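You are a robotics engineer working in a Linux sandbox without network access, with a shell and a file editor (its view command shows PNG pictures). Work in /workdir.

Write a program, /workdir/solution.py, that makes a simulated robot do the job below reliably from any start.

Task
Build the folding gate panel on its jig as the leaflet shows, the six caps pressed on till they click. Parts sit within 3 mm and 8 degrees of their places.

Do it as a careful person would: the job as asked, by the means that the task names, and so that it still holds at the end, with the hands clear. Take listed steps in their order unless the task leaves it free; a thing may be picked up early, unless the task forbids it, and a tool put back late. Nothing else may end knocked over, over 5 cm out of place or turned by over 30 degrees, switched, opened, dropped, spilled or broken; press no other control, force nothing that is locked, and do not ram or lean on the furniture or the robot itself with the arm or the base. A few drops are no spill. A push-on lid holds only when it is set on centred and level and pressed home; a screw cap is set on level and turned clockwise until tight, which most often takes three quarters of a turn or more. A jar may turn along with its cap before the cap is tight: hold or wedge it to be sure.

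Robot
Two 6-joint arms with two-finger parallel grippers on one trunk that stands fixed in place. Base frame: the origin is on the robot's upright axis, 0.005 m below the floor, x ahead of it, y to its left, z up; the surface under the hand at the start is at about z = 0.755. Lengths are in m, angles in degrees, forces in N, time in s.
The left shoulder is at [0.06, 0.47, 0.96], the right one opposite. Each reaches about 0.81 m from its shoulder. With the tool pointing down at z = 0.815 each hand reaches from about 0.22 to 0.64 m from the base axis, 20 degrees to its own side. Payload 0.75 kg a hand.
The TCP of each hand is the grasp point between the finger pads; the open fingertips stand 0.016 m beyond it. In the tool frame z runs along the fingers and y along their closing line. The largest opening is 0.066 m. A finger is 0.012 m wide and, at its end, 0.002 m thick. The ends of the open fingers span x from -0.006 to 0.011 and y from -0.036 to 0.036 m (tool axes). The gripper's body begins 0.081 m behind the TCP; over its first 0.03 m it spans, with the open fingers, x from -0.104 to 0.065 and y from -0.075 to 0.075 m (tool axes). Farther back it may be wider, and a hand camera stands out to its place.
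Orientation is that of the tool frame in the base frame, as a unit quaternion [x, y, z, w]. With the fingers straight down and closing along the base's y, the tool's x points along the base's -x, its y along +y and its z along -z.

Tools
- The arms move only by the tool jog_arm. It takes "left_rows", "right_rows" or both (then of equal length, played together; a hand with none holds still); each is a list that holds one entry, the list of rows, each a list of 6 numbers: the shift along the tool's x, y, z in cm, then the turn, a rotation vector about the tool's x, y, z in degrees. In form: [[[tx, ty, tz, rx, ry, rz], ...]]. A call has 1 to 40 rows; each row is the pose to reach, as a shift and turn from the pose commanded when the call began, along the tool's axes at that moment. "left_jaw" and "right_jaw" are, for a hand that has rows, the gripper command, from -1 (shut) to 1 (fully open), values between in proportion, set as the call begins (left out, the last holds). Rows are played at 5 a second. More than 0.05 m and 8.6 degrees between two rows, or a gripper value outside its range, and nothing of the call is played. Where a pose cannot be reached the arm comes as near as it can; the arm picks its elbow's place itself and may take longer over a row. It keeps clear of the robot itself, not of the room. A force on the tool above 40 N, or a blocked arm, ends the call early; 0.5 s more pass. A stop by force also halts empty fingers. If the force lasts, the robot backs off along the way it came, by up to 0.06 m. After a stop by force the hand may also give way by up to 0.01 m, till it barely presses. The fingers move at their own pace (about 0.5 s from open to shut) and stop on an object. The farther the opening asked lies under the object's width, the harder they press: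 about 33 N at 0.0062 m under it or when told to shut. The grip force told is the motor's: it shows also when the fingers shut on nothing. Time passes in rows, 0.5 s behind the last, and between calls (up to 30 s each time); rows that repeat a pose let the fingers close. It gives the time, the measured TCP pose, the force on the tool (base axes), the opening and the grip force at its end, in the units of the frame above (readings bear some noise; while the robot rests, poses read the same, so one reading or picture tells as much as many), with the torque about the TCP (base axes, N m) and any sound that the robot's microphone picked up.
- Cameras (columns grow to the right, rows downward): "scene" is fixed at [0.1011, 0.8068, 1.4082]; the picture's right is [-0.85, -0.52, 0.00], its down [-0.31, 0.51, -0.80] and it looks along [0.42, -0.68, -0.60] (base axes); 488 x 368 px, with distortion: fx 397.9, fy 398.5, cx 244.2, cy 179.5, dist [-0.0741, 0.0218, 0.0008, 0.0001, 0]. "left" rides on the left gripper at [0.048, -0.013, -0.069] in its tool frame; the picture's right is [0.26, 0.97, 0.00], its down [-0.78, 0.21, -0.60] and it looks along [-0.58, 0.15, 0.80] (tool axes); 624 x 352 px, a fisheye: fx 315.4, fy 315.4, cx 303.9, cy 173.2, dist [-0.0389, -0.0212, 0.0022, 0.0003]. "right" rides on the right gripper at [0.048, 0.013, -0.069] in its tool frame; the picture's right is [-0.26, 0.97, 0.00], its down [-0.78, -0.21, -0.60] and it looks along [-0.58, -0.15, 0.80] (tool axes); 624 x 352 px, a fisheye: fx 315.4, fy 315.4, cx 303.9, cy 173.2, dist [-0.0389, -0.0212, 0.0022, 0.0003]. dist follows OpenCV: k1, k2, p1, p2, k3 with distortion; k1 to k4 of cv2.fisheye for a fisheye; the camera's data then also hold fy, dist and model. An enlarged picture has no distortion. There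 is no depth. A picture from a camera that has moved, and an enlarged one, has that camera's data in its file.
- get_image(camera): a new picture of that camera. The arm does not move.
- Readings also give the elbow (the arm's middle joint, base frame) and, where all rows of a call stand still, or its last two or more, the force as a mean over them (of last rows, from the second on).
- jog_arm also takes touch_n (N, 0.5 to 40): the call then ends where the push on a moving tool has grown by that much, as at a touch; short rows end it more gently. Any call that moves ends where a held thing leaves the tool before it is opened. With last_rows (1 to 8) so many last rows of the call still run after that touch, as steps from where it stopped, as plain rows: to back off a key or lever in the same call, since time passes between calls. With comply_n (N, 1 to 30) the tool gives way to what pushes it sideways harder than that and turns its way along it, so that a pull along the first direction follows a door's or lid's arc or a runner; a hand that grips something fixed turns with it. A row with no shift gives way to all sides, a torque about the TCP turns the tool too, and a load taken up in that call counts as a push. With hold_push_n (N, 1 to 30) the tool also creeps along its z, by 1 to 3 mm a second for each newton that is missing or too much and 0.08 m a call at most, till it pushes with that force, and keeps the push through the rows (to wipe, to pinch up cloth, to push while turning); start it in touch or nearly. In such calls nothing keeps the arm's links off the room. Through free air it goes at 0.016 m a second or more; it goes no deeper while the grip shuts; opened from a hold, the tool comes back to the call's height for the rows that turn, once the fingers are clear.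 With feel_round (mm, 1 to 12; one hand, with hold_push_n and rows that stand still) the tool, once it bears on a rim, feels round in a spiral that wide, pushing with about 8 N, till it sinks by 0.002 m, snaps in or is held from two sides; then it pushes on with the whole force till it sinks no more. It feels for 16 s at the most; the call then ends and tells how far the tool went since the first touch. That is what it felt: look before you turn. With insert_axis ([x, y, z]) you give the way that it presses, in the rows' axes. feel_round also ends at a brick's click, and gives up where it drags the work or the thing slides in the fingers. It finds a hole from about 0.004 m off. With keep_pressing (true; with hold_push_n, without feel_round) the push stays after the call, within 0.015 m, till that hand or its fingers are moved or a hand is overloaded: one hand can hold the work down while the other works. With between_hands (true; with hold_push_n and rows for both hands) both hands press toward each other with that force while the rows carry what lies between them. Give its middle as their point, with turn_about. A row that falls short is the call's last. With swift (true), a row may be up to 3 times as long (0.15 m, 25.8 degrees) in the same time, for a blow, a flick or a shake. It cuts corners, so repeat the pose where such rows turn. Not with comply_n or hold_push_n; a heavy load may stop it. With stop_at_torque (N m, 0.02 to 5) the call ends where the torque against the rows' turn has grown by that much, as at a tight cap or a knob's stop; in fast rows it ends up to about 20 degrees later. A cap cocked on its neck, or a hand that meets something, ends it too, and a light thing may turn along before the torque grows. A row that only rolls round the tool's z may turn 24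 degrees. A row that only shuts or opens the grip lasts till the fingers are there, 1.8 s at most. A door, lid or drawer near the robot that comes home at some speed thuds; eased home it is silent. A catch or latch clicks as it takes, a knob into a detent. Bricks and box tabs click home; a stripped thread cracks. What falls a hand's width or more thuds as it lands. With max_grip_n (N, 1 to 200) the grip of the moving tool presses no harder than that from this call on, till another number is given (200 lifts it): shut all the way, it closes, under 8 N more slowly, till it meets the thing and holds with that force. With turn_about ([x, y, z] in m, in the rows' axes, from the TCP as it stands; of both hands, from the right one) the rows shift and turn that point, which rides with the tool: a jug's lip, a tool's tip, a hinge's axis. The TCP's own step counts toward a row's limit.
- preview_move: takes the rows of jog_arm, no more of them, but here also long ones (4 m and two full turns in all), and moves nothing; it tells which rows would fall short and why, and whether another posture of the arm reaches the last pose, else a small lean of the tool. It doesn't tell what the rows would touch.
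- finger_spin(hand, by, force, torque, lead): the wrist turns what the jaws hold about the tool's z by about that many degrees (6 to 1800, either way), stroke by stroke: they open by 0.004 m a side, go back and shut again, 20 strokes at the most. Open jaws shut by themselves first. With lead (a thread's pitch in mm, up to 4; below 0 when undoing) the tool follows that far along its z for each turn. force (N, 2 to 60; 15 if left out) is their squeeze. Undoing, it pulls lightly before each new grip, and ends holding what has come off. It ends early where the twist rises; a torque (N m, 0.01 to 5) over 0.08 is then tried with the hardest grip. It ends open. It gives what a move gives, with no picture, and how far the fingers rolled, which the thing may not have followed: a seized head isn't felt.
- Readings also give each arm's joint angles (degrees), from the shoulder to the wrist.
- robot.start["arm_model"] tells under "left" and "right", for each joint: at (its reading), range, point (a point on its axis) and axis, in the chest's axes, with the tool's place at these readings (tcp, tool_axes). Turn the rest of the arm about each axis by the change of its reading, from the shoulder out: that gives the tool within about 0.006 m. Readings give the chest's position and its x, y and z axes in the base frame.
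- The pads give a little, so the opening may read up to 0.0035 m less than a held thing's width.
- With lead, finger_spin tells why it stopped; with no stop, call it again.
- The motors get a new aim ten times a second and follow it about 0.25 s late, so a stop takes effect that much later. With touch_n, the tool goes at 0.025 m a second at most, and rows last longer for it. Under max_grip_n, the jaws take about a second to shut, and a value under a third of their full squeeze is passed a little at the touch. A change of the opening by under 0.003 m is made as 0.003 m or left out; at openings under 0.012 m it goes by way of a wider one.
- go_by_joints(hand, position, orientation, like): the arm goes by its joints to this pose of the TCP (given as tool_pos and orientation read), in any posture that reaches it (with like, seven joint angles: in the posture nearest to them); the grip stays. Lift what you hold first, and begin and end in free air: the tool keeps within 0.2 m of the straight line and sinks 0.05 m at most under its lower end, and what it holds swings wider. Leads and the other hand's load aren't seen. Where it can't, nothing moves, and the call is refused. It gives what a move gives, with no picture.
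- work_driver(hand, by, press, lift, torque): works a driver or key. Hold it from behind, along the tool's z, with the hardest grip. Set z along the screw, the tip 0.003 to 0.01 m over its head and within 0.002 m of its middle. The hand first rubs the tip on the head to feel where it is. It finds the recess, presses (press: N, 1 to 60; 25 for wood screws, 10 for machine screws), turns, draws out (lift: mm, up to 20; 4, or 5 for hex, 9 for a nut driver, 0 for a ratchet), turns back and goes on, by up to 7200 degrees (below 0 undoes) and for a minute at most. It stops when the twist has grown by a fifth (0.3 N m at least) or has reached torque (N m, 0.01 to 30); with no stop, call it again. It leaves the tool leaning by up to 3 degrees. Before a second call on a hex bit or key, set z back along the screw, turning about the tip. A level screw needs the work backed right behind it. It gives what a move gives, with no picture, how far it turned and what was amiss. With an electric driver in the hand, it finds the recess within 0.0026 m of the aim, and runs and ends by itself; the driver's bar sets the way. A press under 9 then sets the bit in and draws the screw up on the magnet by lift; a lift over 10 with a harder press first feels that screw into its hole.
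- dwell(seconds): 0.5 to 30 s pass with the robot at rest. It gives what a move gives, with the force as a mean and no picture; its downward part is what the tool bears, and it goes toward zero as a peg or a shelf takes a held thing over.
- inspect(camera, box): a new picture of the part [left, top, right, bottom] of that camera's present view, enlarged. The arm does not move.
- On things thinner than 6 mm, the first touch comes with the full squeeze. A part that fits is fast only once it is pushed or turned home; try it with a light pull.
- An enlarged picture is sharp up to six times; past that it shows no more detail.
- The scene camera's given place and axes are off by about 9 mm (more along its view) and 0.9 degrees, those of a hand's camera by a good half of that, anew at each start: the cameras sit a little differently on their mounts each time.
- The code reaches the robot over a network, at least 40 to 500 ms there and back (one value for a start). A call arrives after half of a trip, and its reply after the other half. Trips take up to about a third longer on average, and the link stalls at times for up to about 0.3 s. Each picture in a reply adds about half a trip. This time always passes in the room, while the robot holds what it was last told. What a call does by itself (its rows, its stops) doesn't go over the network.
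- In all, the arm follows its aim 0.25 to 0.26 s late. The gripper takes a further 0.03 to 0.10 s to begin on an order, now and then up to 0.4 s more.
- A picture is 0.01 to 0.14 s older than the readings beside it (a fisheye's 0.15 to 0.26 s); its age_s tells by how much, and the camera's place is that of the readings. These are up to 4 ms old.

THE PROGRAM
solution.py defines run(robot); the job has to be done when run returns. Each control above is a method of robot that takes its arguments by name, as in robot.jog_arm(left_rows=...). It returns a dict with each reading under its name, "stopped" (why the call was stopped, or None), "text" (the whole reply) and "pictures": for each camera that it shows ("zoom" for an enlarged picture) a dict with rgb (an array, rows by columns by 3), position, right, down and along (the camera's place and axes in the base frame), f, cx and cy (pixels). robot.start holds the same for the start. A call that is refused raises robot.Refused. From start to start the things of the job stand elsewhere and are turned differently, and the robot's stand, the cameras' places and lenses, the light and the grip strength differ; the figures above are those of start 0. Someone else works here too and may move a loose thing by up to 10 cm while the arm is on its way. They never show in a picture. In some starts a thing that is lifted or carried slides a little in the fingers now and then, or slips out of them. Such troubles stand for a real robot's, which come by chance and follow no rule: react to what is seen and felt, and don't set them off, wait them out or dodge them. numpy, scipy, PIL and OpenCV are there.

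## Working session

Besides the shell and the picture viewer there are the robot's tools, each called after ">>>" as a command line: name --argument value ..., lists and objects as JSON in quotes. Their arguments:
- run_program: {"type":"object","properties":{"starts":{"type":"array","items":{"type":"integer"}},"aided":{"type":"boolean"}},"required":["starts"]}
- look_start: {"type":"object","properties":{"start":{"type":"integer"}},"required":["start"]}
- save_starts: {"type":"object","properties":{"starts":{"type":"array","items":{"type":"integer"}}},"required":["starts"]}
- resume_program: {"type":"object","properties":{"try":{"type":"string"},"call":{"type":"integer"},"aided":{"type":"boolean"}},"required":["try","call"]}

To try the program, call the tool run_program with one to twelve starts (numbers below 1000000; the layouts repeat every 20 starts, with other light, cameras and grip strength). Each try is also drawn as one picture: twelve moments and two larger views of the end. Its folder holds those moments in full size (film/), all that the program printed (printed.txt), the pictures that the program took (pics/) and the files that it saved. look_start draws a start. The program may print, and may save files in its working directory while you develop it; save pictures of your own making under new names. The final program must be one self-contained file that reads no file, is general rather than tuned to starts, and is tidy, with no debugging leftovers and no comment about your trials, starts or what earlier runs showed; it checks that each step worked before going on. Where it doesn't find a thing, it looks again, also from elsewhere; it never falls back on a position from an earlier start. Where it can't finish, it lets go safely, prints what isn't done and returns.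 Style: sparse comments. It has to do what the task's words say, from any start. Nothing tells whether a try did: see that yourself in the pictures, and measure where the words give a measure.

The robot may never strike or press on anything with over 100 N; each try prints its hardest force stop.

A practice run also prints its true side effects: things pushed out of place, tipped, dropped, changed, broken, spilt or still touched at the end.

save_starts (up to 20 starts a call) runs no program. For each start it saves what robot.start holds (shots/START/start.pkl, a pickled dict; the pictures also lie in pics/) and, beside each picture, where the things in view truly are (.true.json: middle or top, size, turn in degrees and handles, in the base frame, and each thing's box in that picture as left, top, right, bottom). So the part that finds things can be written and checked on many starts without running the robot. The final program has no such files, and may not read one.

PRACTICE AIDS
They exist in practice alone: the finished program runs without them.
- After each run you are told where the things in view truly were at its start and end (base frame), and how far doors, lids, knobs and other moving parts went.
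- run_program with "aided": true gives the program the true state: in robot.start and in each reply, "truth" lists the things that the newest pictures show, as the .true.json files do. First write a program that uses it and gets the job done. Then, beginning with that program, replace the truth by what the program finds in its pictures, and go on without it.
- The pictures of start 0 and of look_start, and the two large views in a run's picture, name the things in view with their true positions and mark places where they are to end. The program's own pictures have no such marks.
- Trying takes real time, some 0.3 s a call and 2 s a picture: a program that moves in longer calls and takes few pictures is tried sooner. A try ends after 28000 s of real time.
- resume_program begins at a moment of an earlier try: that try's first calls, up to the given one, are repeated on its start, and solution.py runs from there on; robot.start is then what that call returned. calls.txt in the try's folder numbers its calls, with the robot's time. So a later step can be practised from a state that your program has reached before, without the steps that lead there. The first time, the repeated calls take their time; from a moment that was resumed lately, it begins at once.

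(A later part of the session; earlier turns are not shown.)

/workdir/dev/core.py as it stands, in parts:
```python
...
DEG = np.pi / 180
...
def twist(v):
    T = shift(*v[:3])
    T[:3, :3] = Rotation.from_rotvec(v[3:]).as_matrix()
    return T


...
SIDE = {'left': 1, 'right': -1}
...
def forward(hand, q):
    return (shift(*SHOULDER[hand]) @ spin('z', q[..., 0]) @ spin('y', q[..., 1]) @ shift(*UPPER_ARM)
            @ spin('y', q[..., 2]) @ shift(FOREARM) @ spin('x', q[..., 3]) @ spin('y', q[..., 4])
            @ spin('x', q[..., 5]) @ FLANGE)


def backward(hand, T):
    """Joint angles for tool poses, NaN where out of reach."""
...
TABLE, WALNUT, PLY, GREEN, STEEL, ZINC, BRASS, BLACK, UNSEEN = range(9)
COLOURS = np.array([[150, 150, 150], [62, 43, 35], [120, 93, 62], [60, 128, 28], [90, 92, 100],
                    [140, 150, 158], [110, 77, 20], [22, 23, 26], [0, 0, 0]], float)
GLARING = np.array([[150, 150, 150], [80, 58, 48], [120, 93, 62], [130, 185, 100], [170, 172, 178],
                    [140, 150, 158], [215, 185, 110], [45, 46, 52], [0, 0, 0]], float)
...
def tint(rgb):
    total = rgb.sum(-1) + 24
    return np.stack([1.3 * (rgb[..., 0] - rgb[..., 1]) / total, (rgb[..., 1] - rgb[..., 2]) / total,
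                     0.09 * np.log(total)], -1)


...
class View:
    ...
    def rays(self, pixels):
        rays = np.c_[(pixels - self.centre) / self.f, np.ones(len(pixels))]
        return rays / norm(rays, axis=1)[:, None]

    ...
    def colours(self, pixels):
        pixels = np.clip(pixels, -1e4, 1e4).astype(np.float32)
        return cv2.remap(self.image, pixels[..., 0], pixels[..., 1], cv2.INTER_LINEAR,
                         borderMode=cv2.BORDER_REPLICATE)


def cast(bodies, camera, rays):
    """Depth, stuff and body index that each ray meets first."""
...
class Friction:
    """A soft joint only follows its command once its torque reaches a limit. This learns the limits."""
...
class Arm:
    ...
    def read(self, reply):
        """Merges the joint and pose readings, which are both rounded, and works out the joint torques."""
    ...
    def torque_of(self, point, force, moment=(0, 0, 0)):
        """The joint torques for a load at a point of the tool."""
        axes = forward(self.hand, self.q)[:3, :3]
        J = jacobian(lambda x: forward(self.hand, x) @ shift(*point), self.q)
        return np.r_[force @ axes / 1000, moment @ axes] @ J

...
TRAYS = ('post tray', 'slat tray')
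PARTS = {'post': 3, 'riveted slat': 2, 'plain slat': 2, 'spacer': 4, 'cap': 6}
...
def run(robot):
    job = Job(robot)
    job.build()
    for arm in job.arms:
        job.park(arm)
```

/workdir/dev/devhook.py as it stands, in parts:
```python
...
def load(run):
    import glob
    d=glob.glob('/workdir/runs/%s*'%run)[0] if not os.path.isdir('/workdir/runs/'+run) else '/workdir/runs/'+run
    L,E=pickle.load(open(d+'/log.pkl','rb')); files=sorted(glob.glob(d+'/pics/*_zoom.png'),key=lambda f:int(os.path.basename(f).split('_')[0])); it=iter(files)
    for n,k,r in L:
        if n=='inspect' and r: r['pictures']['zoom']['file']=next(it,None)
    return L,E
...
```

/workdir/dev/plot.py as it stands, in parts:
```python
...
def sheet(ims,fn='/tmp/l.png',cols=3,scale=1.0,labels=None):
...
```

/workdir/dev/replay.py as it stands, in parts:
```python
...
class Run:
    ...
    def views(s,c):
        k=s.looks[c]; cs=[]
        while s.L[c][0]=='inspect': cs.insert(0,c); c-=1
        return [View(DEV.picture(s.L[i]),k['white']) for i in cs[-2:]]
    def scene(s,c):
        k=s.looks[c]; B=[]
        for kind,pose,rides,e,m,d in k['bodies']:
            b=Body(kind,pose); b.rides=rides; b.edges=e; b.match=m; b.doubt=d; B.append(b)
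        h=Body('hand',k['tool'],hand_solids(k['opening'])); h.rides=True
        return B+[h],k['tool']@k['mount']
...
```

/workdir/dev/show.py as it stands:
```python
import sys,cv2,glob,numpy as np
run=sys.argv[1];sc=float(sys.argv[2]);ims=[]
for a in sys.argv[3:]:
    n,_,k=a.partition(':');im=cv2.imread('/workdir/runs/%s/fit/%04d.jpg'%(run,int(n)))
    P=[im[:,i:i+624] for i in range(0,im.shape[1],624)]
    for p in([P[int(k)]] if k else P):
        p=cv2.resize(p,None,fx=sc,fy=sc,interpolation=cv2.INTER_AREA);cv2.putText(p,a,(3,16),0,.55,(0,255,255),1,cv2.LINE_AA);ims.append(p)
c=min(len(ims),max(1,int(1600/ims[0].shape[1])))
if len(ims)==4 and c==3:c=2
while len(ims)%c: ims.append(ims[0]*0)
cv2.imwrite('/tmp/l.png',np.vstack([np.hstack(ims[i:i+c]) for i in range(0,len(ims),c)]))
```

```bash
cd /workdir && for s in 19 7; do echo == $s; grep -v ' look ' runs/018_start$s/dev.txt | sed -n '/PLAN cap/,$p' | cut -c1-150 | head -42; done; python - <<'EOF'
import sys; sys.path.insert(0,'/workdir/dev')
import devhook as D
L,E=D.load('018_start10')
for i,(n,k,r) in enumerate(L[:40]):
    if n=='jog_arm':
        h='left' if 'left_rows' in k else 'right'
        print(i,h,len(k[h+'_rows'][0]),r['time_s'],r[h+'_joint angles'],[l[:200] for l in r['text'].split('\n') if not l.startswith(('left','right','chest','time'))])
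EOF
grep -m3 TROUBLE runs/018_start10/dev.txt
```

```text
== 19
[543 859s] PLAN cap right tilt 27 off 0 cost 0.0 
[556 885s] TAKE miss [ 0.34 -0.64  0.16] push -2.88
[560 890s]   load match 0.99/134 w 15 slip [ 0.27  0.21  0.98  0.21  0.   -0.  ]
[564 896s]   load match 0.70/135 w 15 slip [ 0.01 -0.08  0.04 -0.12  0.02  0.  ]
[564 896s]   guides [-125.      0.12]
[567 899s]   load match 0.75/126 w 15 slip [ 0.02 -0.08  0.13 -0.34  0.01 -0.  ]
[573 909s] SETTLED [ 0.33 -0.46 -0.57] play 0.13
[574 910s]   DOWN 7.5 [1.08 0.5  1.26] push -0.03
[575 912s]   DOWN 4.0 [1.43 0.97 2.54] push 1.24
[577 912s]   load match 0.66/128 w 15 slip [-0.03  0.15 -0.06 -0.27  0.01 -0.  ]
[577 912s] SEEN [ 0.56  0.64 -2.52]
[578 914s]   DOWN 2.0 [ 0.29 -0.04  2.12] push 0.53
[579 915s]   DOWN 0.0 [0.39 0.13 2.34] push 1.85
[580 917s] PRESS 4 [0.5  0.17 2.07] 4.52 [0.09, -0.29, 8.11] 14.6 [-0.02  0.12 -0.44]
[581 918s] PRESS 8 [ 0.3  -0.57  1.16] 8.63 [2.01, 1.6, 12.96] 14.5 [-0.06 -0.26 -0.33]
[582 920s] PRESS 12 [-0.09 -1.28 -0.57] 12.83 [-2.25, -0.49, 17.03] 14.5 [-0.21 -0.7  -0.92]
[583 921s] PRESS 16 [-0.68 -2.89 -3.63] 15.49 [-0.34, 1.07, 19.66] 14.5 [-0.37 -1.4  -1.31]
[584 923s] PRESS 20 [-0.45 -2.94 -3.92] 23.41 [2.67, 1.5, 28.96] 14.5 [-0.46 -1.32 -1.42]
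[585 924s] PRESS 24 [-0.31 -3.23 -4.1 ] 26.13 [-5.99, -1.98, 31.28] 14.6 [-0.57 -1.51 -2.  ]
[586 926s] STOPPED stopped in row 4 (right hand): the force on the tool passed its limit at 47 N (the readings are from after the stop); the commanded
[586 926s] TROUBLE the right arm was stopped: stopped in row 4 (right hand): the force on the tool passed its limit at 47 N (the readings are from aft
[586 926s] REFUSED jog_arm row 1 steps farther than a row can; nothing moved
== 7
[593 813s] PLAN cap right tilt 27 off 0 cost 0.0 
[605 830s] TAKE miss [-0.75  0.7  -0.4 ] push -3.63
[609 834s]   load match 0.88/118 w 14 slip [-0.5  -0.19  0.19 -0.29 -0.01 -0.  ]
[613 840s]   load match 0.69/120 w 14 slip [ 0.01 -0.04  0.83  0.09 -0.   -0.  ]
[613 840s]   guides [-125.22   -0.05]
[616 843s]   load match 0.77/98 w 14 slip [-0.57  0.35  0.18  0.26  0.01 -0.  ]
[618 846s] SETTLED [ 0.42 -0.59 -0.37] play 0.07
[619 848s]   DOWN 7.5 [-0.8   0.84  0.27] push 0.62
[620 849s]   DOWN 4.0 [0.01 0.85 3.36] push 3.48
[622 849s]   load match 0.84/118 w 14 slip [ 0.55 -0.34  0.37 -0.05 -0.   -0.  ]
[622 849s] SEEN [ 0.61  1.21 -1.25]
[626 852s]   load match 0.71/115 w 14 slip [-0.1   0.04  0.26  0.04 -0.   -0.  ]
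[633 861s] SETTLED [ 0.36  0.66 -0.39] play 0.00
[634 863s]   DOWN 7.5 [0.22 0.52 1.38] push 0.11
[635 864s]   DOWN 4.0 [0.82 1.43 4.19] push 3.64
[637 864s]   load match 0.83/114 w 14 slip [ 0.11 -0.1   0.08 -0.21 -0.01 -0.  ]
[637 864s] SEEN [ 0.93  1.53 -0.74]
[641 867s]   load match 0.73/113 w 14 slip [-0.05  0.06  0.12  0.02 -0.01 -0.  ]
[647 875s] SETTLED [-0.48  0.58 -0.24] play 0.00
[648 876s]   DOWN 7.5 [0.24 1.02 0.97] push 0.81
[649 878s]   DOWN 4.0 [1.04 2.61 4.16] push 5.21
[651 878s]   load match 0.67/98 w 14 slip [-0.69  0.42 -0.18  0.14  0.   -0.  ]
[651 878s] SEEN [ 0.64  1.89 -1.08]
[655 881s]   load match 0.79/96 w 14 slip [ 0.07  0.01  0.01  0.12  0.01 -0.  ]
[656 883s] SETTLED [ 0.57  0.32 -0.69] play 0.00
[657 884s]   DOWN 7.5 [0.47 0.51 1.67] push 0.1
[658 885s]   DOWN 4.0 [1.76 0.26 2.06] push 0.71
[660 885s]   load match 0.59/113 w 14 slip [ 0.67 -0.33  0.17  0.11 -0.   -0.  ]
[660 885s]   load match 0.58/113 w 14 slip [ 0.67 -0.24  0.35  0.6  -0.04 -0.  ]
[660 885s] SEEN [ 1.85  0.87 -2.91]
[661 887s]   DOWN 2.0 [ 1.09 -0.13  0.78] push -0.66
[662 888s]   DOWN 0.0 [1.37 0.24 2.35] push 0.67
[663 890s] PRESS 4 [ 1.02 -0.27  1.79] 4.69 [-4.05, -6.17, 7.78] 14.3 [ 0.1  -0.16 -0.04]
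[664 891s] SOUND heard snap
[664 891s] PRESS 8 [ 0.89 -0.14  0.45] 8.38 [1.8, 1.29, 12.4] 14.3 [ 0.23 -0.25  0.58]
[665 892s] PRESS 12 [ 0.65 -0.41  0.38] 12.79 [2.79, 2.76, 17.63] 14.3 [ 0.27 -0.41  0.92]
[666 894s] PRESS 16 [ 0.53 -0.41  0.11] 17.13 [5.53, 3.85, 21.82] 14.3 [ 0.5  -0.61  1.24]
[667 895s] PRESS 20 [ 0.07 -0.49 -0.26] 19.69 [3.84, 1.02, 24.97] 14.3 [ 0.73 -0.93  1.99]
[668 897s] PRESS 24 [-0.21 -0.58 -0.51] 22.97 [14.19, 14.79, 29.39] 14.3 [ 0.85 -1.07  2.53]
[669 898s] PRESS 28 [-6.31 -1.35 -4.23] 28.81 [8.63, 8.89, 35.39] 13.8 [ 0.44 -2.45  2.79]
[670 900s] STOPPED stopped in row 3 (right hand): the force on the tool passed its limit at 40 N (the readings are from after the stop); the commanded
[670 900s] TROUBLE the right arm was stopped: stopped in row 3 (right hand): the force on the tool passed its limit at 40 N (the readings are from aft
3 right 3 2.0 [39.9, 4.3, 0.0, 88.2, 0.3, 88.2, 39.7] []
4 left 18 6.3 [-0.6, -20.0, 0.0, 107.0, -0.1, 82.8, 61.3] []
5 right 29 12.9 [63.3, 15.4, 0.0, 74.5, -30.7, 72.5, -117.1] []
9 left 3 16.2 [-0.6, -20.0, 0.0, 107.0, -0.1, 82.8, 61.3] []
10 right 18 20.6 [0.8, -20.4, 0.0, 107.6, -0.1, 82.5, -116.6] []
11 left 39 29.2 [67.4, 20.5, 0.0, 68.2, -30.0, 73.1, -118.5] []
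15 left 13 34.6 [27.2, -30.4, 0.0, 133.3, -3.2, 40.6, -169.9] []
18 left 8 41.9 [0.0, -19.4, 0.0, 106.4, 0.1, 82.8, -170.1] []
19 right 16 45.9 [29.2, -3.7, 0.0, 138.0, -32.6, 15.3, -132.0] []
22 right 14 52.0 [0.4, -19.8, 0.0, 107.1, 0.2, 82.8, -132.1] []
23 left 13 55.3 [27.8, -12.9, 0.0, 147.3, -46.7, 16.4, -112.2] []
26 left 16 61.5 [0.1, -19.1, 0.0, 107.6, 0.1, 81.9, -112.4] []
27 right 22 66.7 [1.1, -10.6, 0.0, 121.4, 28.2, 63.9, -25.7] []
28 right 21 71.7 [3.3, -0.7, 0.0, 135.5, 55.3, 45.6, 75.9] []
31 right 12 77.0 [-0.8, -19.8, 0.0, 107.0, 0.6, 83.1, 75.0] []
32 left 13 80.3 [56.3, -11.0, 0.0, 146.1, -49.0, 46.0, -64.1] []
35 left 19 86.4 [0.4, -19.7, 0.0, 107.4, -0.4, 82.2, -63.5] []
36 right 37 94.6 [34.7, 2.6, 0.0, 130.8, -48.4, 41.9, -77.6] []
39 right 16 100.0 [0.3, -19.3, 0.0, 106.7, 0.0, 82.8, -77.7] []
[53 135s] TROUBLE the left arm cannot get there
[76 191s] TROUBLE the left arm cannot get there
[98 246s] TROUBLE the left arm cannot get there
```

```bash
cd /workdir && ls runs/018_start19/film | tail -4; cat > dev/crops.py <<'EOF'
import sys; sys.path.insert(0,'/workdir/dev')
import cv2, numpy as np
from plot import sheet
ims=[];lab=[];half=int(sys.argv[1]);size=int(sys.argv[2])
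for a in sys.argv[3:]:
    if 'start' in a: run=a; continue
    im=cv2.imread('/workdir/runs/%s/fit/%04d.jpg'%(run,int(a)))[:,-624:,::-1]
    ims.append(cv2.resize(im[max(0,280-half):280+half,312-half:312+half],(size,size),interpolation=cv2.INTER_CUBIC)); lab.append(run.split('t')[-1]+':'+a)
sheet(ims,cols=max(1,1400//size),labels=lab)
EOF
python dev/crops.py 110 340 018_start19 560 564 567 577 018_start7 613 622 651 660 && python - <<'EOF'
import cv2,numpy as np
a=cv2.imread('/tmp/l.png'); b=cv2.imread('/workdir/runs/018_start19/film.png')[600:]
cv2.imwrite('/tmp/l.png',np.vstack([a,np.pad(b,((0,0),(0,a.shape[1]-b.shape[1]),(0,0)))]))
EOF
```

```text
08_523s.png
09_719s.png
10_799s.png
11_927s.png
```

View /tmp/l.png

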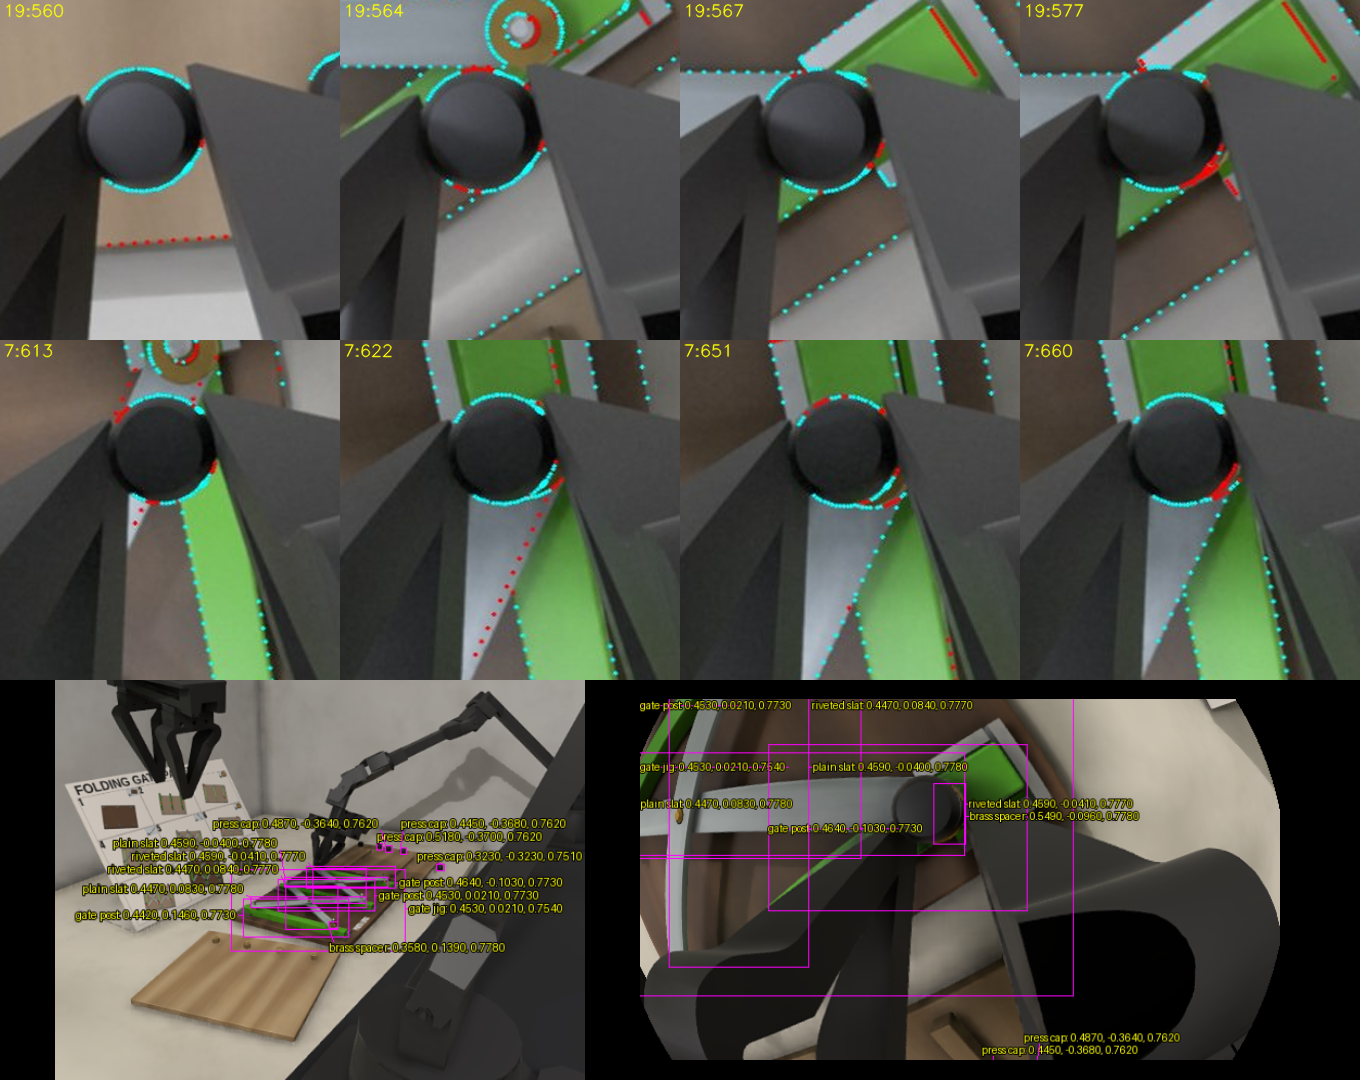

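```bash
cd /workdir && python - <<'EOF'
import sys; sys.path.insert(0,'/workdir/dev')
from core import *
class A(Arm):
    def __init__(s,h): s.hand=h; s.friction=Friction()
for run,cs in (('018_start7',range(661,671)),('018_start19',range(579,587))):
    L,E=DEV.load(run); a=A('right'); a.read(L[cs[0]-1][2] if L[cs[0]-1][0]=='jog_arm' else L[cs[0]][2]); c0=0
    for c in cs:
        cmd=a.command; q0=a.q; new=backward('right',forward('right',cmd)@twist(np.array(L[c][1]['right_rows'][0][-1])*np.r_[[10]*3,[DEG]*3])); a.read(L[c][2]); c0=c0+(a.q-q0)-(new-cmd)
        print(c,'lag',c0/DEG,'tau',a.torque,'F',L[c][2].get('right_mean force'),L[c][2]['right_ft_torque'])
    print('per N',a.torque_of([3,0,16],[0,0,1]),a.q/DEG)
L,E=DEV.load('018_start10')
for c,n,k in E:
    if n=='look' and c<55: print(c,[sum(b[0]==x for b in k['bodies']) for x in (*TRAYS,*PARTS)],end='; ')
print(); print([(c,k['kind'],k['pose'][:2,3].round().tolist(),[(float(a),b) for a,b in k['all']]) for c,n,k in E if n=='try' and 'tray' in k['kind']][:8])
for c in (51,52,53): print(c,L[c][0],L[c][2].get('left_joint angles'),L[c][2].get('left_tool_pos'),[l[:300] for l in L[c][2]['text'].split('\n') if not l.startswith(('left_','right_','chest','time'))],list(L[c][2]) if c==53 else '')
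EOF
head -12 runs/018_start10/dev.txt | cut -c1-130
```

```text
661 lag [-0.18  0.17 -1.12  0.59  0.74 -0.91] tau [-0.69 -1.34 -1.37  0.12  0.26  0.  ] F [4.76, 4.05, 2.99] [-0.14, 0.19, -0.16]
662 lag [ 0.33  0.12 -1.49  0.67  1.05 -0.73] tau [ 0.18 -2.17 -1.26  0.03  0.29  0.  ] F [0.96, 2.1, 4.46] [-0.21, 0.12, -0.17]
663 lag [ 0.03 -0.39 -1.84  0.55  0.74 -1.24] tau [-0.37 -4.67 -1.54  0.03 -0.41  0.  ] F [-4.05, -6.17, 7.78] [0.35, -0.16, 0.15]
664 lag [ 0.11 -0.85 -2.61  0.13  0.66 -1.28] tau [-0.26 -6.97 -3.87 -0.05 -0.21  0.  ] F [1.8, 1.29, 12.4] [0.15, -0.19, 0.02]
665 lag [ 0.07 -1.55 -3.04 -0.32  0.46 -1.29] tau [-0.16 -9.72 -5.43 -0.14 -0.11 -0.  ] F [2.79, 2.76, 17.63] [0.02, -0.21, 0.01]
666 lag [-0.16 -2.19 -3.4  -0.6  -0.07 -1.42] tau [ -0.74 -12.42  -7.35  -0.08  -0.59   0.  ] F [5.53, 3.85, 21.82] [0.44, -0.4, 0.16]
667 lag [-0.05 -2.82 -3.57 -0.8  -0.39 -1.35] tau [ -1.13 -14.    -7.63  -0.05  -0.42   0.  ] F [3.84, 1.02, 24.97] [0.32, -0.3, 0.08]
668 lag [ 0.3  -3.82 -4.12 -1.17 -1.03 -1.02] tau [ -0.54 -16.04 -10.82  -0.07  -0.17   0.  ] F [14.19, 14.79, 29.39] [0.11, -0.2, 0.0]
669 lag [ 0.44 -4.92 -3.89 -1.03 -0.92 -0.81] tau [ -0.5  -19.54 -11.55   0.09  -0.29   0.  ] F [8.63, 8.89, 35.39] [0.31, -0.21, -0.11]
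670 lag [ 0.6  -5.93 -3.98 -1.67 -0.45 -0.71] tau [-0.53 -0.8  -1.08  0.09  0.1   0.  ] F None [-0.03, 0.1, -0.08]
per N [ 0.   -0.63 -0.35 -0.06 -0.06  0.  ] [  49.24   52.28  -26.61  -27.34   44.8  -127.26]
579 lag [-0.05 -0.23  0.13 -0.11  0.07 -0.  ] tau [-0.22 -2.74 -0.89 -0.04  0.29 -0.  ] F [-1.91, -1.88, 5.48] [-0.1, 0.23, 0.15]
580 lag [ 0.09 -0.58 -0.06  0.61 -0.38 -0.57] tau [-0.14 -4.36 -2.18  0.08  0.03  0.  ] F [0.09, -0.29, 8.11] [0.09, 0.05, 0.02]
581 lag [ 0.21 -1.15 -0.42  1.09 -0.56 -0.61] tau [ 0.37 -6.85 -3.75 -0.05  0.14 -0.  ] F [2.01, 1.6, 12.96] [-0.02, 0.08, 0.15]
582 lag [ 0.05 -1.7  -0.71  1.64 -0.9  -0.68] tau [ 0.29 -9.38 -4.49  0.13 -0.18  0.  ] F [-2.25, -0.49, 17.03] [0.19, -0.11, -0.08]
583 lag [ 0.05 -2.19 -1.24  1.34 -0.96 -0.36] tau [  0.42 -10.98  -5.73   0.1   -0.43   0.  ] F [-0.34, 1.07, 19.66] [0.23, -0.34, -0.17]
584 lag [-0.07 -3.27 -1.73  1.44 -0.88 -0.03] tau [  0.03 -15.76  -8.43  -0.07  -0.2   -0.  ] F [2.67, 1.5, 28.96] [0.07, -0.23, 0.04]
585 lag [ 0.17 -3.58 -1.79  1.97 -1.06  0.04] tau [  0.49 -17.4   -8.1    0.24  -0.49   0.  ] F [-5.99, -1.98, 31.28] [0.4, -0.35, -0.19]
586 lag [ 0.04 -3.99 -2.42  1.47 -0.78  0.  ] tau [  0.5  -19.32  -9.62  -0.12  -0.12  -0.  ] F [-1.0, 0.46, 35.72] [-0.05, -0.16, 0.02]
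per N [-0.   -0.61 -0.34  0.06 -0.05 -0.  ] [ 29.79  50.41 -23.88  26.61  46.91 125.71]
8 [0, 0, 0, 0, 0, 0, 0]; 14 [0, 0, 0, 0, 0, 0, 0]; 17 [0, 1, 0, 0, 0, 0, 0]; 21 [1, 1, 3, 0, 0, 0, 0]; 25 [1, 1, 3, 2, 1, 0, 5]; 30 [1, 1, 3, 2, 1, 0, 5]; 34 [1, 1, 3, 2, 2, 0, 5]; 38 [1, 1, 3, 2, 2, 0, 5]; 42 [1, 1, 3, 2, 2, 0, 6]; 45 [1, 1, 3, 2, 2, 1, 6]; 49 [1, 1, 3, 2, 2, 1, 6]; 52 [1, 1, 3, 2, 2, 1, 6]; 
[(8, 'post tray', [442.0, 341.0], [(0.68, 65), (0.5, 72)]), (8, 'post tray', [442.0, 341.0], [(0.5, 72), (0.66, 64)]), (8, 'post tray', [466.0, 358.0], [(0.08, 71), (0.1, 71)]), (8, 'post tray', [442.0, 341.0], [(0.5, 72), (0.66, 64)]), (14, 'slat tray', [429.0, -291.0], [(0.89, 90), (0.43, 95)]), (14, 'post tray', [442.0, 341.0], [(0.73, 52), (0.67, 51)]), (14, 'post tray', [436.0, 322.0], [(0.59, 54), (0.68, 59)]), (14, 'post tray', [464.0, 319.0], [(0.11, 54), (0.16, 58)])]
51 inspect None None ['0.75 times; it has an f, cx and cy of its own'] 
52 inspect None None ['1.32 times; it has an f, cx and cy of its own'] 
53 jog_arm [33.8, -34.7, 0.0, 162.3, 23.9, 18.0, 150.3] [0.2385, 0.3202, 0.8967] ["left hand out of reach, approached as far as the arm can: row 1 (row 1: the arm would meet the robot's body; short by 0.012 m and 2.0 degrees)", "left joints allow a turn about the tool's z of: [0.0, 0.0]"] ['stopped', 'text', 'time_s', 'left_tool_pos', 'left_orientation', 'left_wrist_force', 'left_ft_torque', 'left_gripper_width', 'left_grip_force', 'left_joint angles', 'left_elbow', 'left hand out of reach, approached as far as the arm can', 'right_tool_pos', 'right_orientation', 'right_wrist_force', 'right_ft_torque', 'right_gripper_width', 'right_grip_force', 'right_joint angles', 'right_elbow', "left joints allow a turn about the tool's z of", 'chest position', 'chest axes', 'truth',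 'pictures']
[8 13s] fingers 0.94 90.0 [ 2.52 -0.21 -1.64] [162. 170. 161.]
[8 13s] jig [(np.float64(0.88), 259), (np.float64(0.12), 277), (np.float64(0.35), 288), (np.float64(0.06), 273)]
[8 13s] look r reach 3 match 229/259 cam [-0.03  0.03  0.    0.    0.   -0.  ]
[14 29s] fingers 0.98 95.0 [ 5.08 -3.32  3.18] [169. 172. 163.]
[14 29s] jig [(np.float64(0.91), 291), (np.float64(0.91), 291), (np.float64(0.06), 297), (np.float64(0.05), 292)]
[14 29s] look l reach 3 match 266/291 cam [ 0.03 -0.03 -0.03 -0.01 -0.    0.  ]
[17 35s] look l reach 13 match 216/251 cam [-0.86 -5.68  0.53 -0.47  0.4   0.21]
[21 46s] look r reach 12 match 277/318 cam [ 1.3   7.34 -2.45  0.41  0.28 -0.3 ]
[25 55s] look l reach 8 match 825/886 cam [-0.18 -0.82 -0.15  0.07 -0.04 -0.08]
[30 72s] look r reach 11 match 1143/1243 cam [ 0.31  0.3   0.21 -0.2   0.52  0.17]
[34 80s] look l reach 8 match 728/784 cam [-0.08 -1.17 -0.23 -0.16 -0.03 -0.08]
[38 95s] look r reach 8 match 1327/1489 cam [ 1.   -0.16  0.36 -0.09  0.09  0.03]
```

```bash
cd /workdir && python dev/show.py 018_start10 0.75 25:1 34:1 45:1 && python - <<'EOF'
import sys; sys.path.insert(0,'/workdir/dev')
from core import *
L,E=DEV.load('018_start10')
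print([(c,k['pose'][:2,3].round().tolist(),[(float(a),b) for a,b in k['all']]) for c,n,k in E if n=='try' and 'spacer' in k['kind'] and c<40])
for c in (54,55,56,57,75,76): print(c,L[c][0],L[c][2].get('left_joint angles'),[l[50:200] for l in L[c][2]['text'].split('\n') if 'reach' in l])
L,E=DEV.load('018_start7')
print({(c,l[50:160],str(r['right_joint angles'])) for c,(n,k,r) in enumerate(L) if r for l in r['text'].split('\n') if 'reach' in l and c<715})
EOF
cat > dev/stiff.py <<'EOF'
import sys; sys.path.insert(0,'/workdir/dev')
from core import *
class A(Arm):
    def __init__(s,h): s.hand=h; s.friction=Friction()
def moves(run,h):
    L,E=DEV.load(run); a=A(h); a.read(L[0][2]); out=[]
    for c,(n,k,r) in enumerate(L):
        if n=='jog_arm' and r and h+'_rows' in k:
            cmd,q0,t0=a.command,a.q,a.torque; row=np.array(k[h+'_rows'][0][-1]); new=backward(h,forward(h,cmd)@twist(row*np.r_[[10]*3,[DEG]*3])); a.read(r)
            out.append(np.r_[c,abs(row[3:]).max()>1e-4,(new-cmd)/DEG,(a.q-q0)/DEG,a.torque-t0,a.torque,a.q/DEG])
    return np.array(out)
if __name__=='__main__':
  for run in sys.argv[1:]:
    for h in SIDE:
        D=moves(run,h)
        if len(D)<30: continue
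        m=(D[:,1]==0)&(D[:,21]>-2.5); x=(D[:,8:14]-D[:,2:8])[m]; y=D[m,14:20]
        lim=[[np.median(D[(s*D[:,8+j]>.2)&(D[:,27]>20),20+j]) for j in range(5)] for s in(1,-1)]
        print(run,h[0],m.sum(),'kp',np.sqrt((y*y).sum(0)/(x*x).sum(0))[:5],'lim',*np.array(lim))
EOF
python dev/stiff.py 018_start19 018_start7 2>&1 | grep kp
```

```text
[(17, [333.0, 160.0], [(0.0, 0)]), (17, [309.0, 184.0], [(0.0, 0)]), (17, [-67.0, 213.0], [(0.0, 1)]), (17, [444.0, 401.0], [(0.0, 0), (0.0, 0)]), (17, [101.0, -125.0], [(0.0, 2)]), (17, [114.0, -109.0], [(0.0, 1)]), (17, [187.0, 192.0], [(0.0, 1)]), (17, [150.0, -63.0], [(0.0, 0)]), (17, [137.0, -78.0], [(0.0, 0)]), (17, [237.0, 42.0], [(0.0, 4)]), (21, [420.0, -365.0], [(0.0, 0)]), (21, [375.0, -207.0], [(0.0, 0)]), (25, [419.0, 421.0], [(0.0, 0), (0.0, 0)]), (25, [397.0, 259.0], [(0.0, 0), (0.0, 0)]), (25, [362.0, 164.0], [(0.0, 0)]), (30, [412.0, -339.0], [(0.5, 14)]), (30, [252.0, -281.0], [(0.0, 0)]), (30, [252.0, -296.0], [(0.0, 0)]), (34, [314.0, 406.0], [(0.0, 0)]), (34, [366.0, 243.0], [(0.0, 0)]), (34, [352.0, 244.0], [(0.0, 0)]), (38, [382.0, -427.0], [(0.0, 0)])]
54 jog_arm [3.2, -10.2, 0.0, 146.2, 55.5, 20.5, 103.5] []
55 inspect None []
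56 inspect None []
57 jog_arm [29.3, -9.9, 0.0, 146.0, 3.4, 32.9, 19.6] []
75 inspect None []
76 jog_arm [37.6, -31.3, 0.0, 161.6, 24.4, 15.0, 150.1] ["rm can: row 1 (row 1: the arm would meet the robot's body; short by 0.025 m and 4.0 degrees)"]
{(698, "arm can: row 1 (row 1: the arm would meet the robot's body; short by 0.004 m and 6.0 degrees)", '[-1.0, -39.3, 0.0, 163.6, 33.6, 41.5, 98.2]'), (694, "arm can: row 19 (row 19: the arm would meet the robot's body; short by 0.003 m and 5.0 degrees)", '[-1.0, -39.1, 0.0, 163.4, 33.6, 41.7, 98.0]')}
018_start19 l 78 kp [1.44 2.79 2.85 0.59 1.3 ] lim [-0.14 -1.45 -0.98 -0.09 -0.31] [0.04 3.03 1.32 0.09 0.31]
018_start19 r 71 kp [1.96 3.08 3.01 0.42 1.35] lim [-0.11 -1.47 -0.79 -0.07 -0.26] [0.13 3.52 1.22 0.09 0.26]
018_start7 l 100 kp [1.65 6.92 3.24 0.59 1.28] lim [-0.1  -1.3  -0.94 -0.08 -0.28] [0.12 3.19 1.3  0.07 0.27]
018_start7 r 91 kp [1.92 3.2  2.59 0.71 1.44] lim [-0.06 -1.59 -0.94 -0.1  -0.27] [0.04 3.41 1.32 0.1  0.27]
```

View /tmp/l.png

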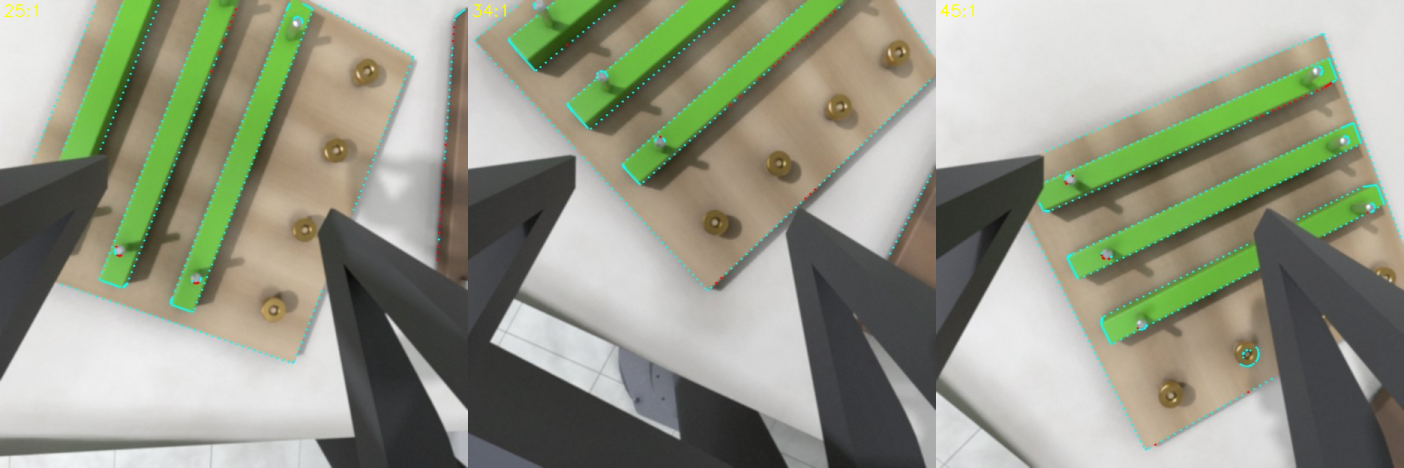

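```bash
cd /workdir && cat > dev/colours.py <<'EOF'
import sys; sys.path.insert(0,'/workdir/dev')
from replay import *
NAMES='TABLE WALNUT PLY GREEN STEEL ZINC BRASS BLACK'.split()
def samples(run,step=3):
    R=Run(run); S={}
    for c in list(R.looks)[::step]:
        B,cam=R.scene(c); v=R.views(c)[-1]; px=np.stack(np.meshgrid(*[np.arange(8,616,3.)]*2),-1)
        d,st,ow=[x.reshape(px.shape[:2]) for x in cast(B,cam,v.rays(px.reshape(-1,2)))]; col=v.colours(px)
        ok=np.array([b.match>.7 for b in B]+[False])[ow]
        for s in range(1,8):
            m=cv2.erode(((st==s)&ok).astype(np.uint8),np.ones((2,2)) if s in(BRASS,) else np.ones((3,3)))>0
            if m.sum()>8: S.setdefault(s,[]).append(np.median(col[m],0))
    return S
if __name__=='__main__':
    np.set_printoptions(precision=3)
    SS=[samples(r,1 if r.endswith('t10') else 4) for r in sys.argv[1:]]
    for s in range(1,8):
        print(NAMES[s],tint(COLOURS[s]),tint(GLARING[s]))
        for S in SS:
            if s in S: t=tint(np.array(S[s])); print('    ',len(t),np.median(S[s],0).round(),*np.percentile(t,[5,50,95],axis=0))
EOF
python dev/colours.py 018_start19 018_start7 018_start10
```

```text
WALNUT [0.151 0.049 0.459] [0.136 0.048 0.481]
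     24 [65. 52. 43.] [0.076 0.037 0.455] [0.095 0.053 0.469] [0.109 0.067 0.497]
     22 [73. 60. 52.] [0.07  0.031 0.466] [0.082 0.043 0.48 ] [0.096 0.056 0.505]
     42 [64. 51. 41.] [0.086 0.047 0.453] [0.095 0.055 0.467] [0.113 0.066 0.494]
PLY [0.117 0.104 0.513] [0.117 0.104 0.513]
     19 [111.  94.  74.] [0.066 0.062 0.456] [0.072 0.068 0.515] [0.076 0.079 0.534]
     27 [101.  85.  67.] [0.06  0.058 0.463] [0.07  0.065 0.506] [0.077 0.077 0.53 ]
     51 [112.  97.  76.] [0.059 0.065 0.496] [0.066 0.068 0.516] [0.07  0.07  0.527]
GREEN [-0.368  0.417  0.493] [-0.163  0.194  0.548]
     23 [ 64. 129.  32.] [-0.366  0.246  0.442] [-0.326  0.368  0.497] [-0.24   0.431  0.519]
     28 [ 59. 119.  33.] [-0.347  0.234  0.42 ] [-0.326  0.356  0.49 ] [-0.238  0.385  0.521]
     48 [ 68. 137.  34.] [-0.343  0.306  0.472] [-0.339  0.388  0.502] [-0.288  0.396  0.516]
STEEL [-0.008 -0.026  0.515] [-0.005 -0.011  0.567]
     23 [87. 98. 90.] [-0.213 -0.036  0.48 ] [-0.021  0.017  0.509] [0.089 0.271 0.572]
     23 [86. 99. 92.] [-0.194 -0.027  0.486] [-0.017 -0.006  0.512] [0.015 0.257 0.594]
     42 [ 80. 102.  71.] [-0.225  0.032  0.487] [-0.101  0.115  0.505] [-0.053  0.276  0.522]
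ZINC [-0.028 -0.017  0.554] [-0.028 -0.017  0.554]
     15 [110. 119. 127.] [-0.033 -0.027  0.484] [-0.03  -0.021  0.535] [-0.028 -0.006  0.55 ]
     15 [ 99. 108. 116.] [-0.038 -0.026  0.476] [-0.034 -0.023  0.526] [-0.029 -0.012  0.554]
     2 [107. 117. 126.] [-0.034 -0.023  0.531] [-0.034 -0.023  0.533] [-0.034 -0.023  0.535]
BRASS [0.186 0.247 0.49 ] [0.073 0.14  0.565]
     19 [76. 59. 24.] [0.108 0.171 0.43 ] [0.13  0.189 0.469] [0.144 0.214 0.495]
     18 [68. 53. 24.] [0.099 0.159 0.436] [0.116 0.18  0.462] [0.124 0.197 0.492]
     46 [84. 66. 30.] [0.106 0.158 0.465] [0.116 0.174 0.479] [0.124 0.178 0.518]
BLACK [-0.014 -0.032  0.41 ] [-0.008 -0.036  0.461]
     4 [36. 37. 40.] [-0.012 -0.028  0.42 ] [-0.009 -0.021  0.442] [ 0.    -0.014  0.453]
     3 [29. 30. 32.] [-0.019 -0.02   0.393] [-0.013 -0.018  0.427] [-0.012 -0.     0.433]
     2 [30. 32. 35.] [-0.02  -0.024  0.431] [-0.02  -0.024  0.431] [-0.02  -0.024  0.432]
```

```bash
cd /workdir && wc -l src/*.py dev/*.py
```

```text
   241 src/a_geo.py
   222 src/b_vis.py
   268 src/c_arm.py
   300 src/d_map.py
   128 src/e_plan.py
   239 src/f_task.py
    11 dev/build.py
    66 dev/bundle0.py
    49 dev/bundle1.py
    20 dev/colours.py
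  1398 dev/core.py
     9 dev/crops.py
    64 dev/devhook.py
     6 dev/ed.py
    19 dev/fric.py
    33 dev/geo0.py
    25 dev/joints.py
    74 dev/kin0.py
    28 dev/offline.py
    29 dev/plot.py
    26 dev/replay.py
    11 dev/show.py
    19 dev/stiff.py
   135 dev/vis0.py
  3420 total
```

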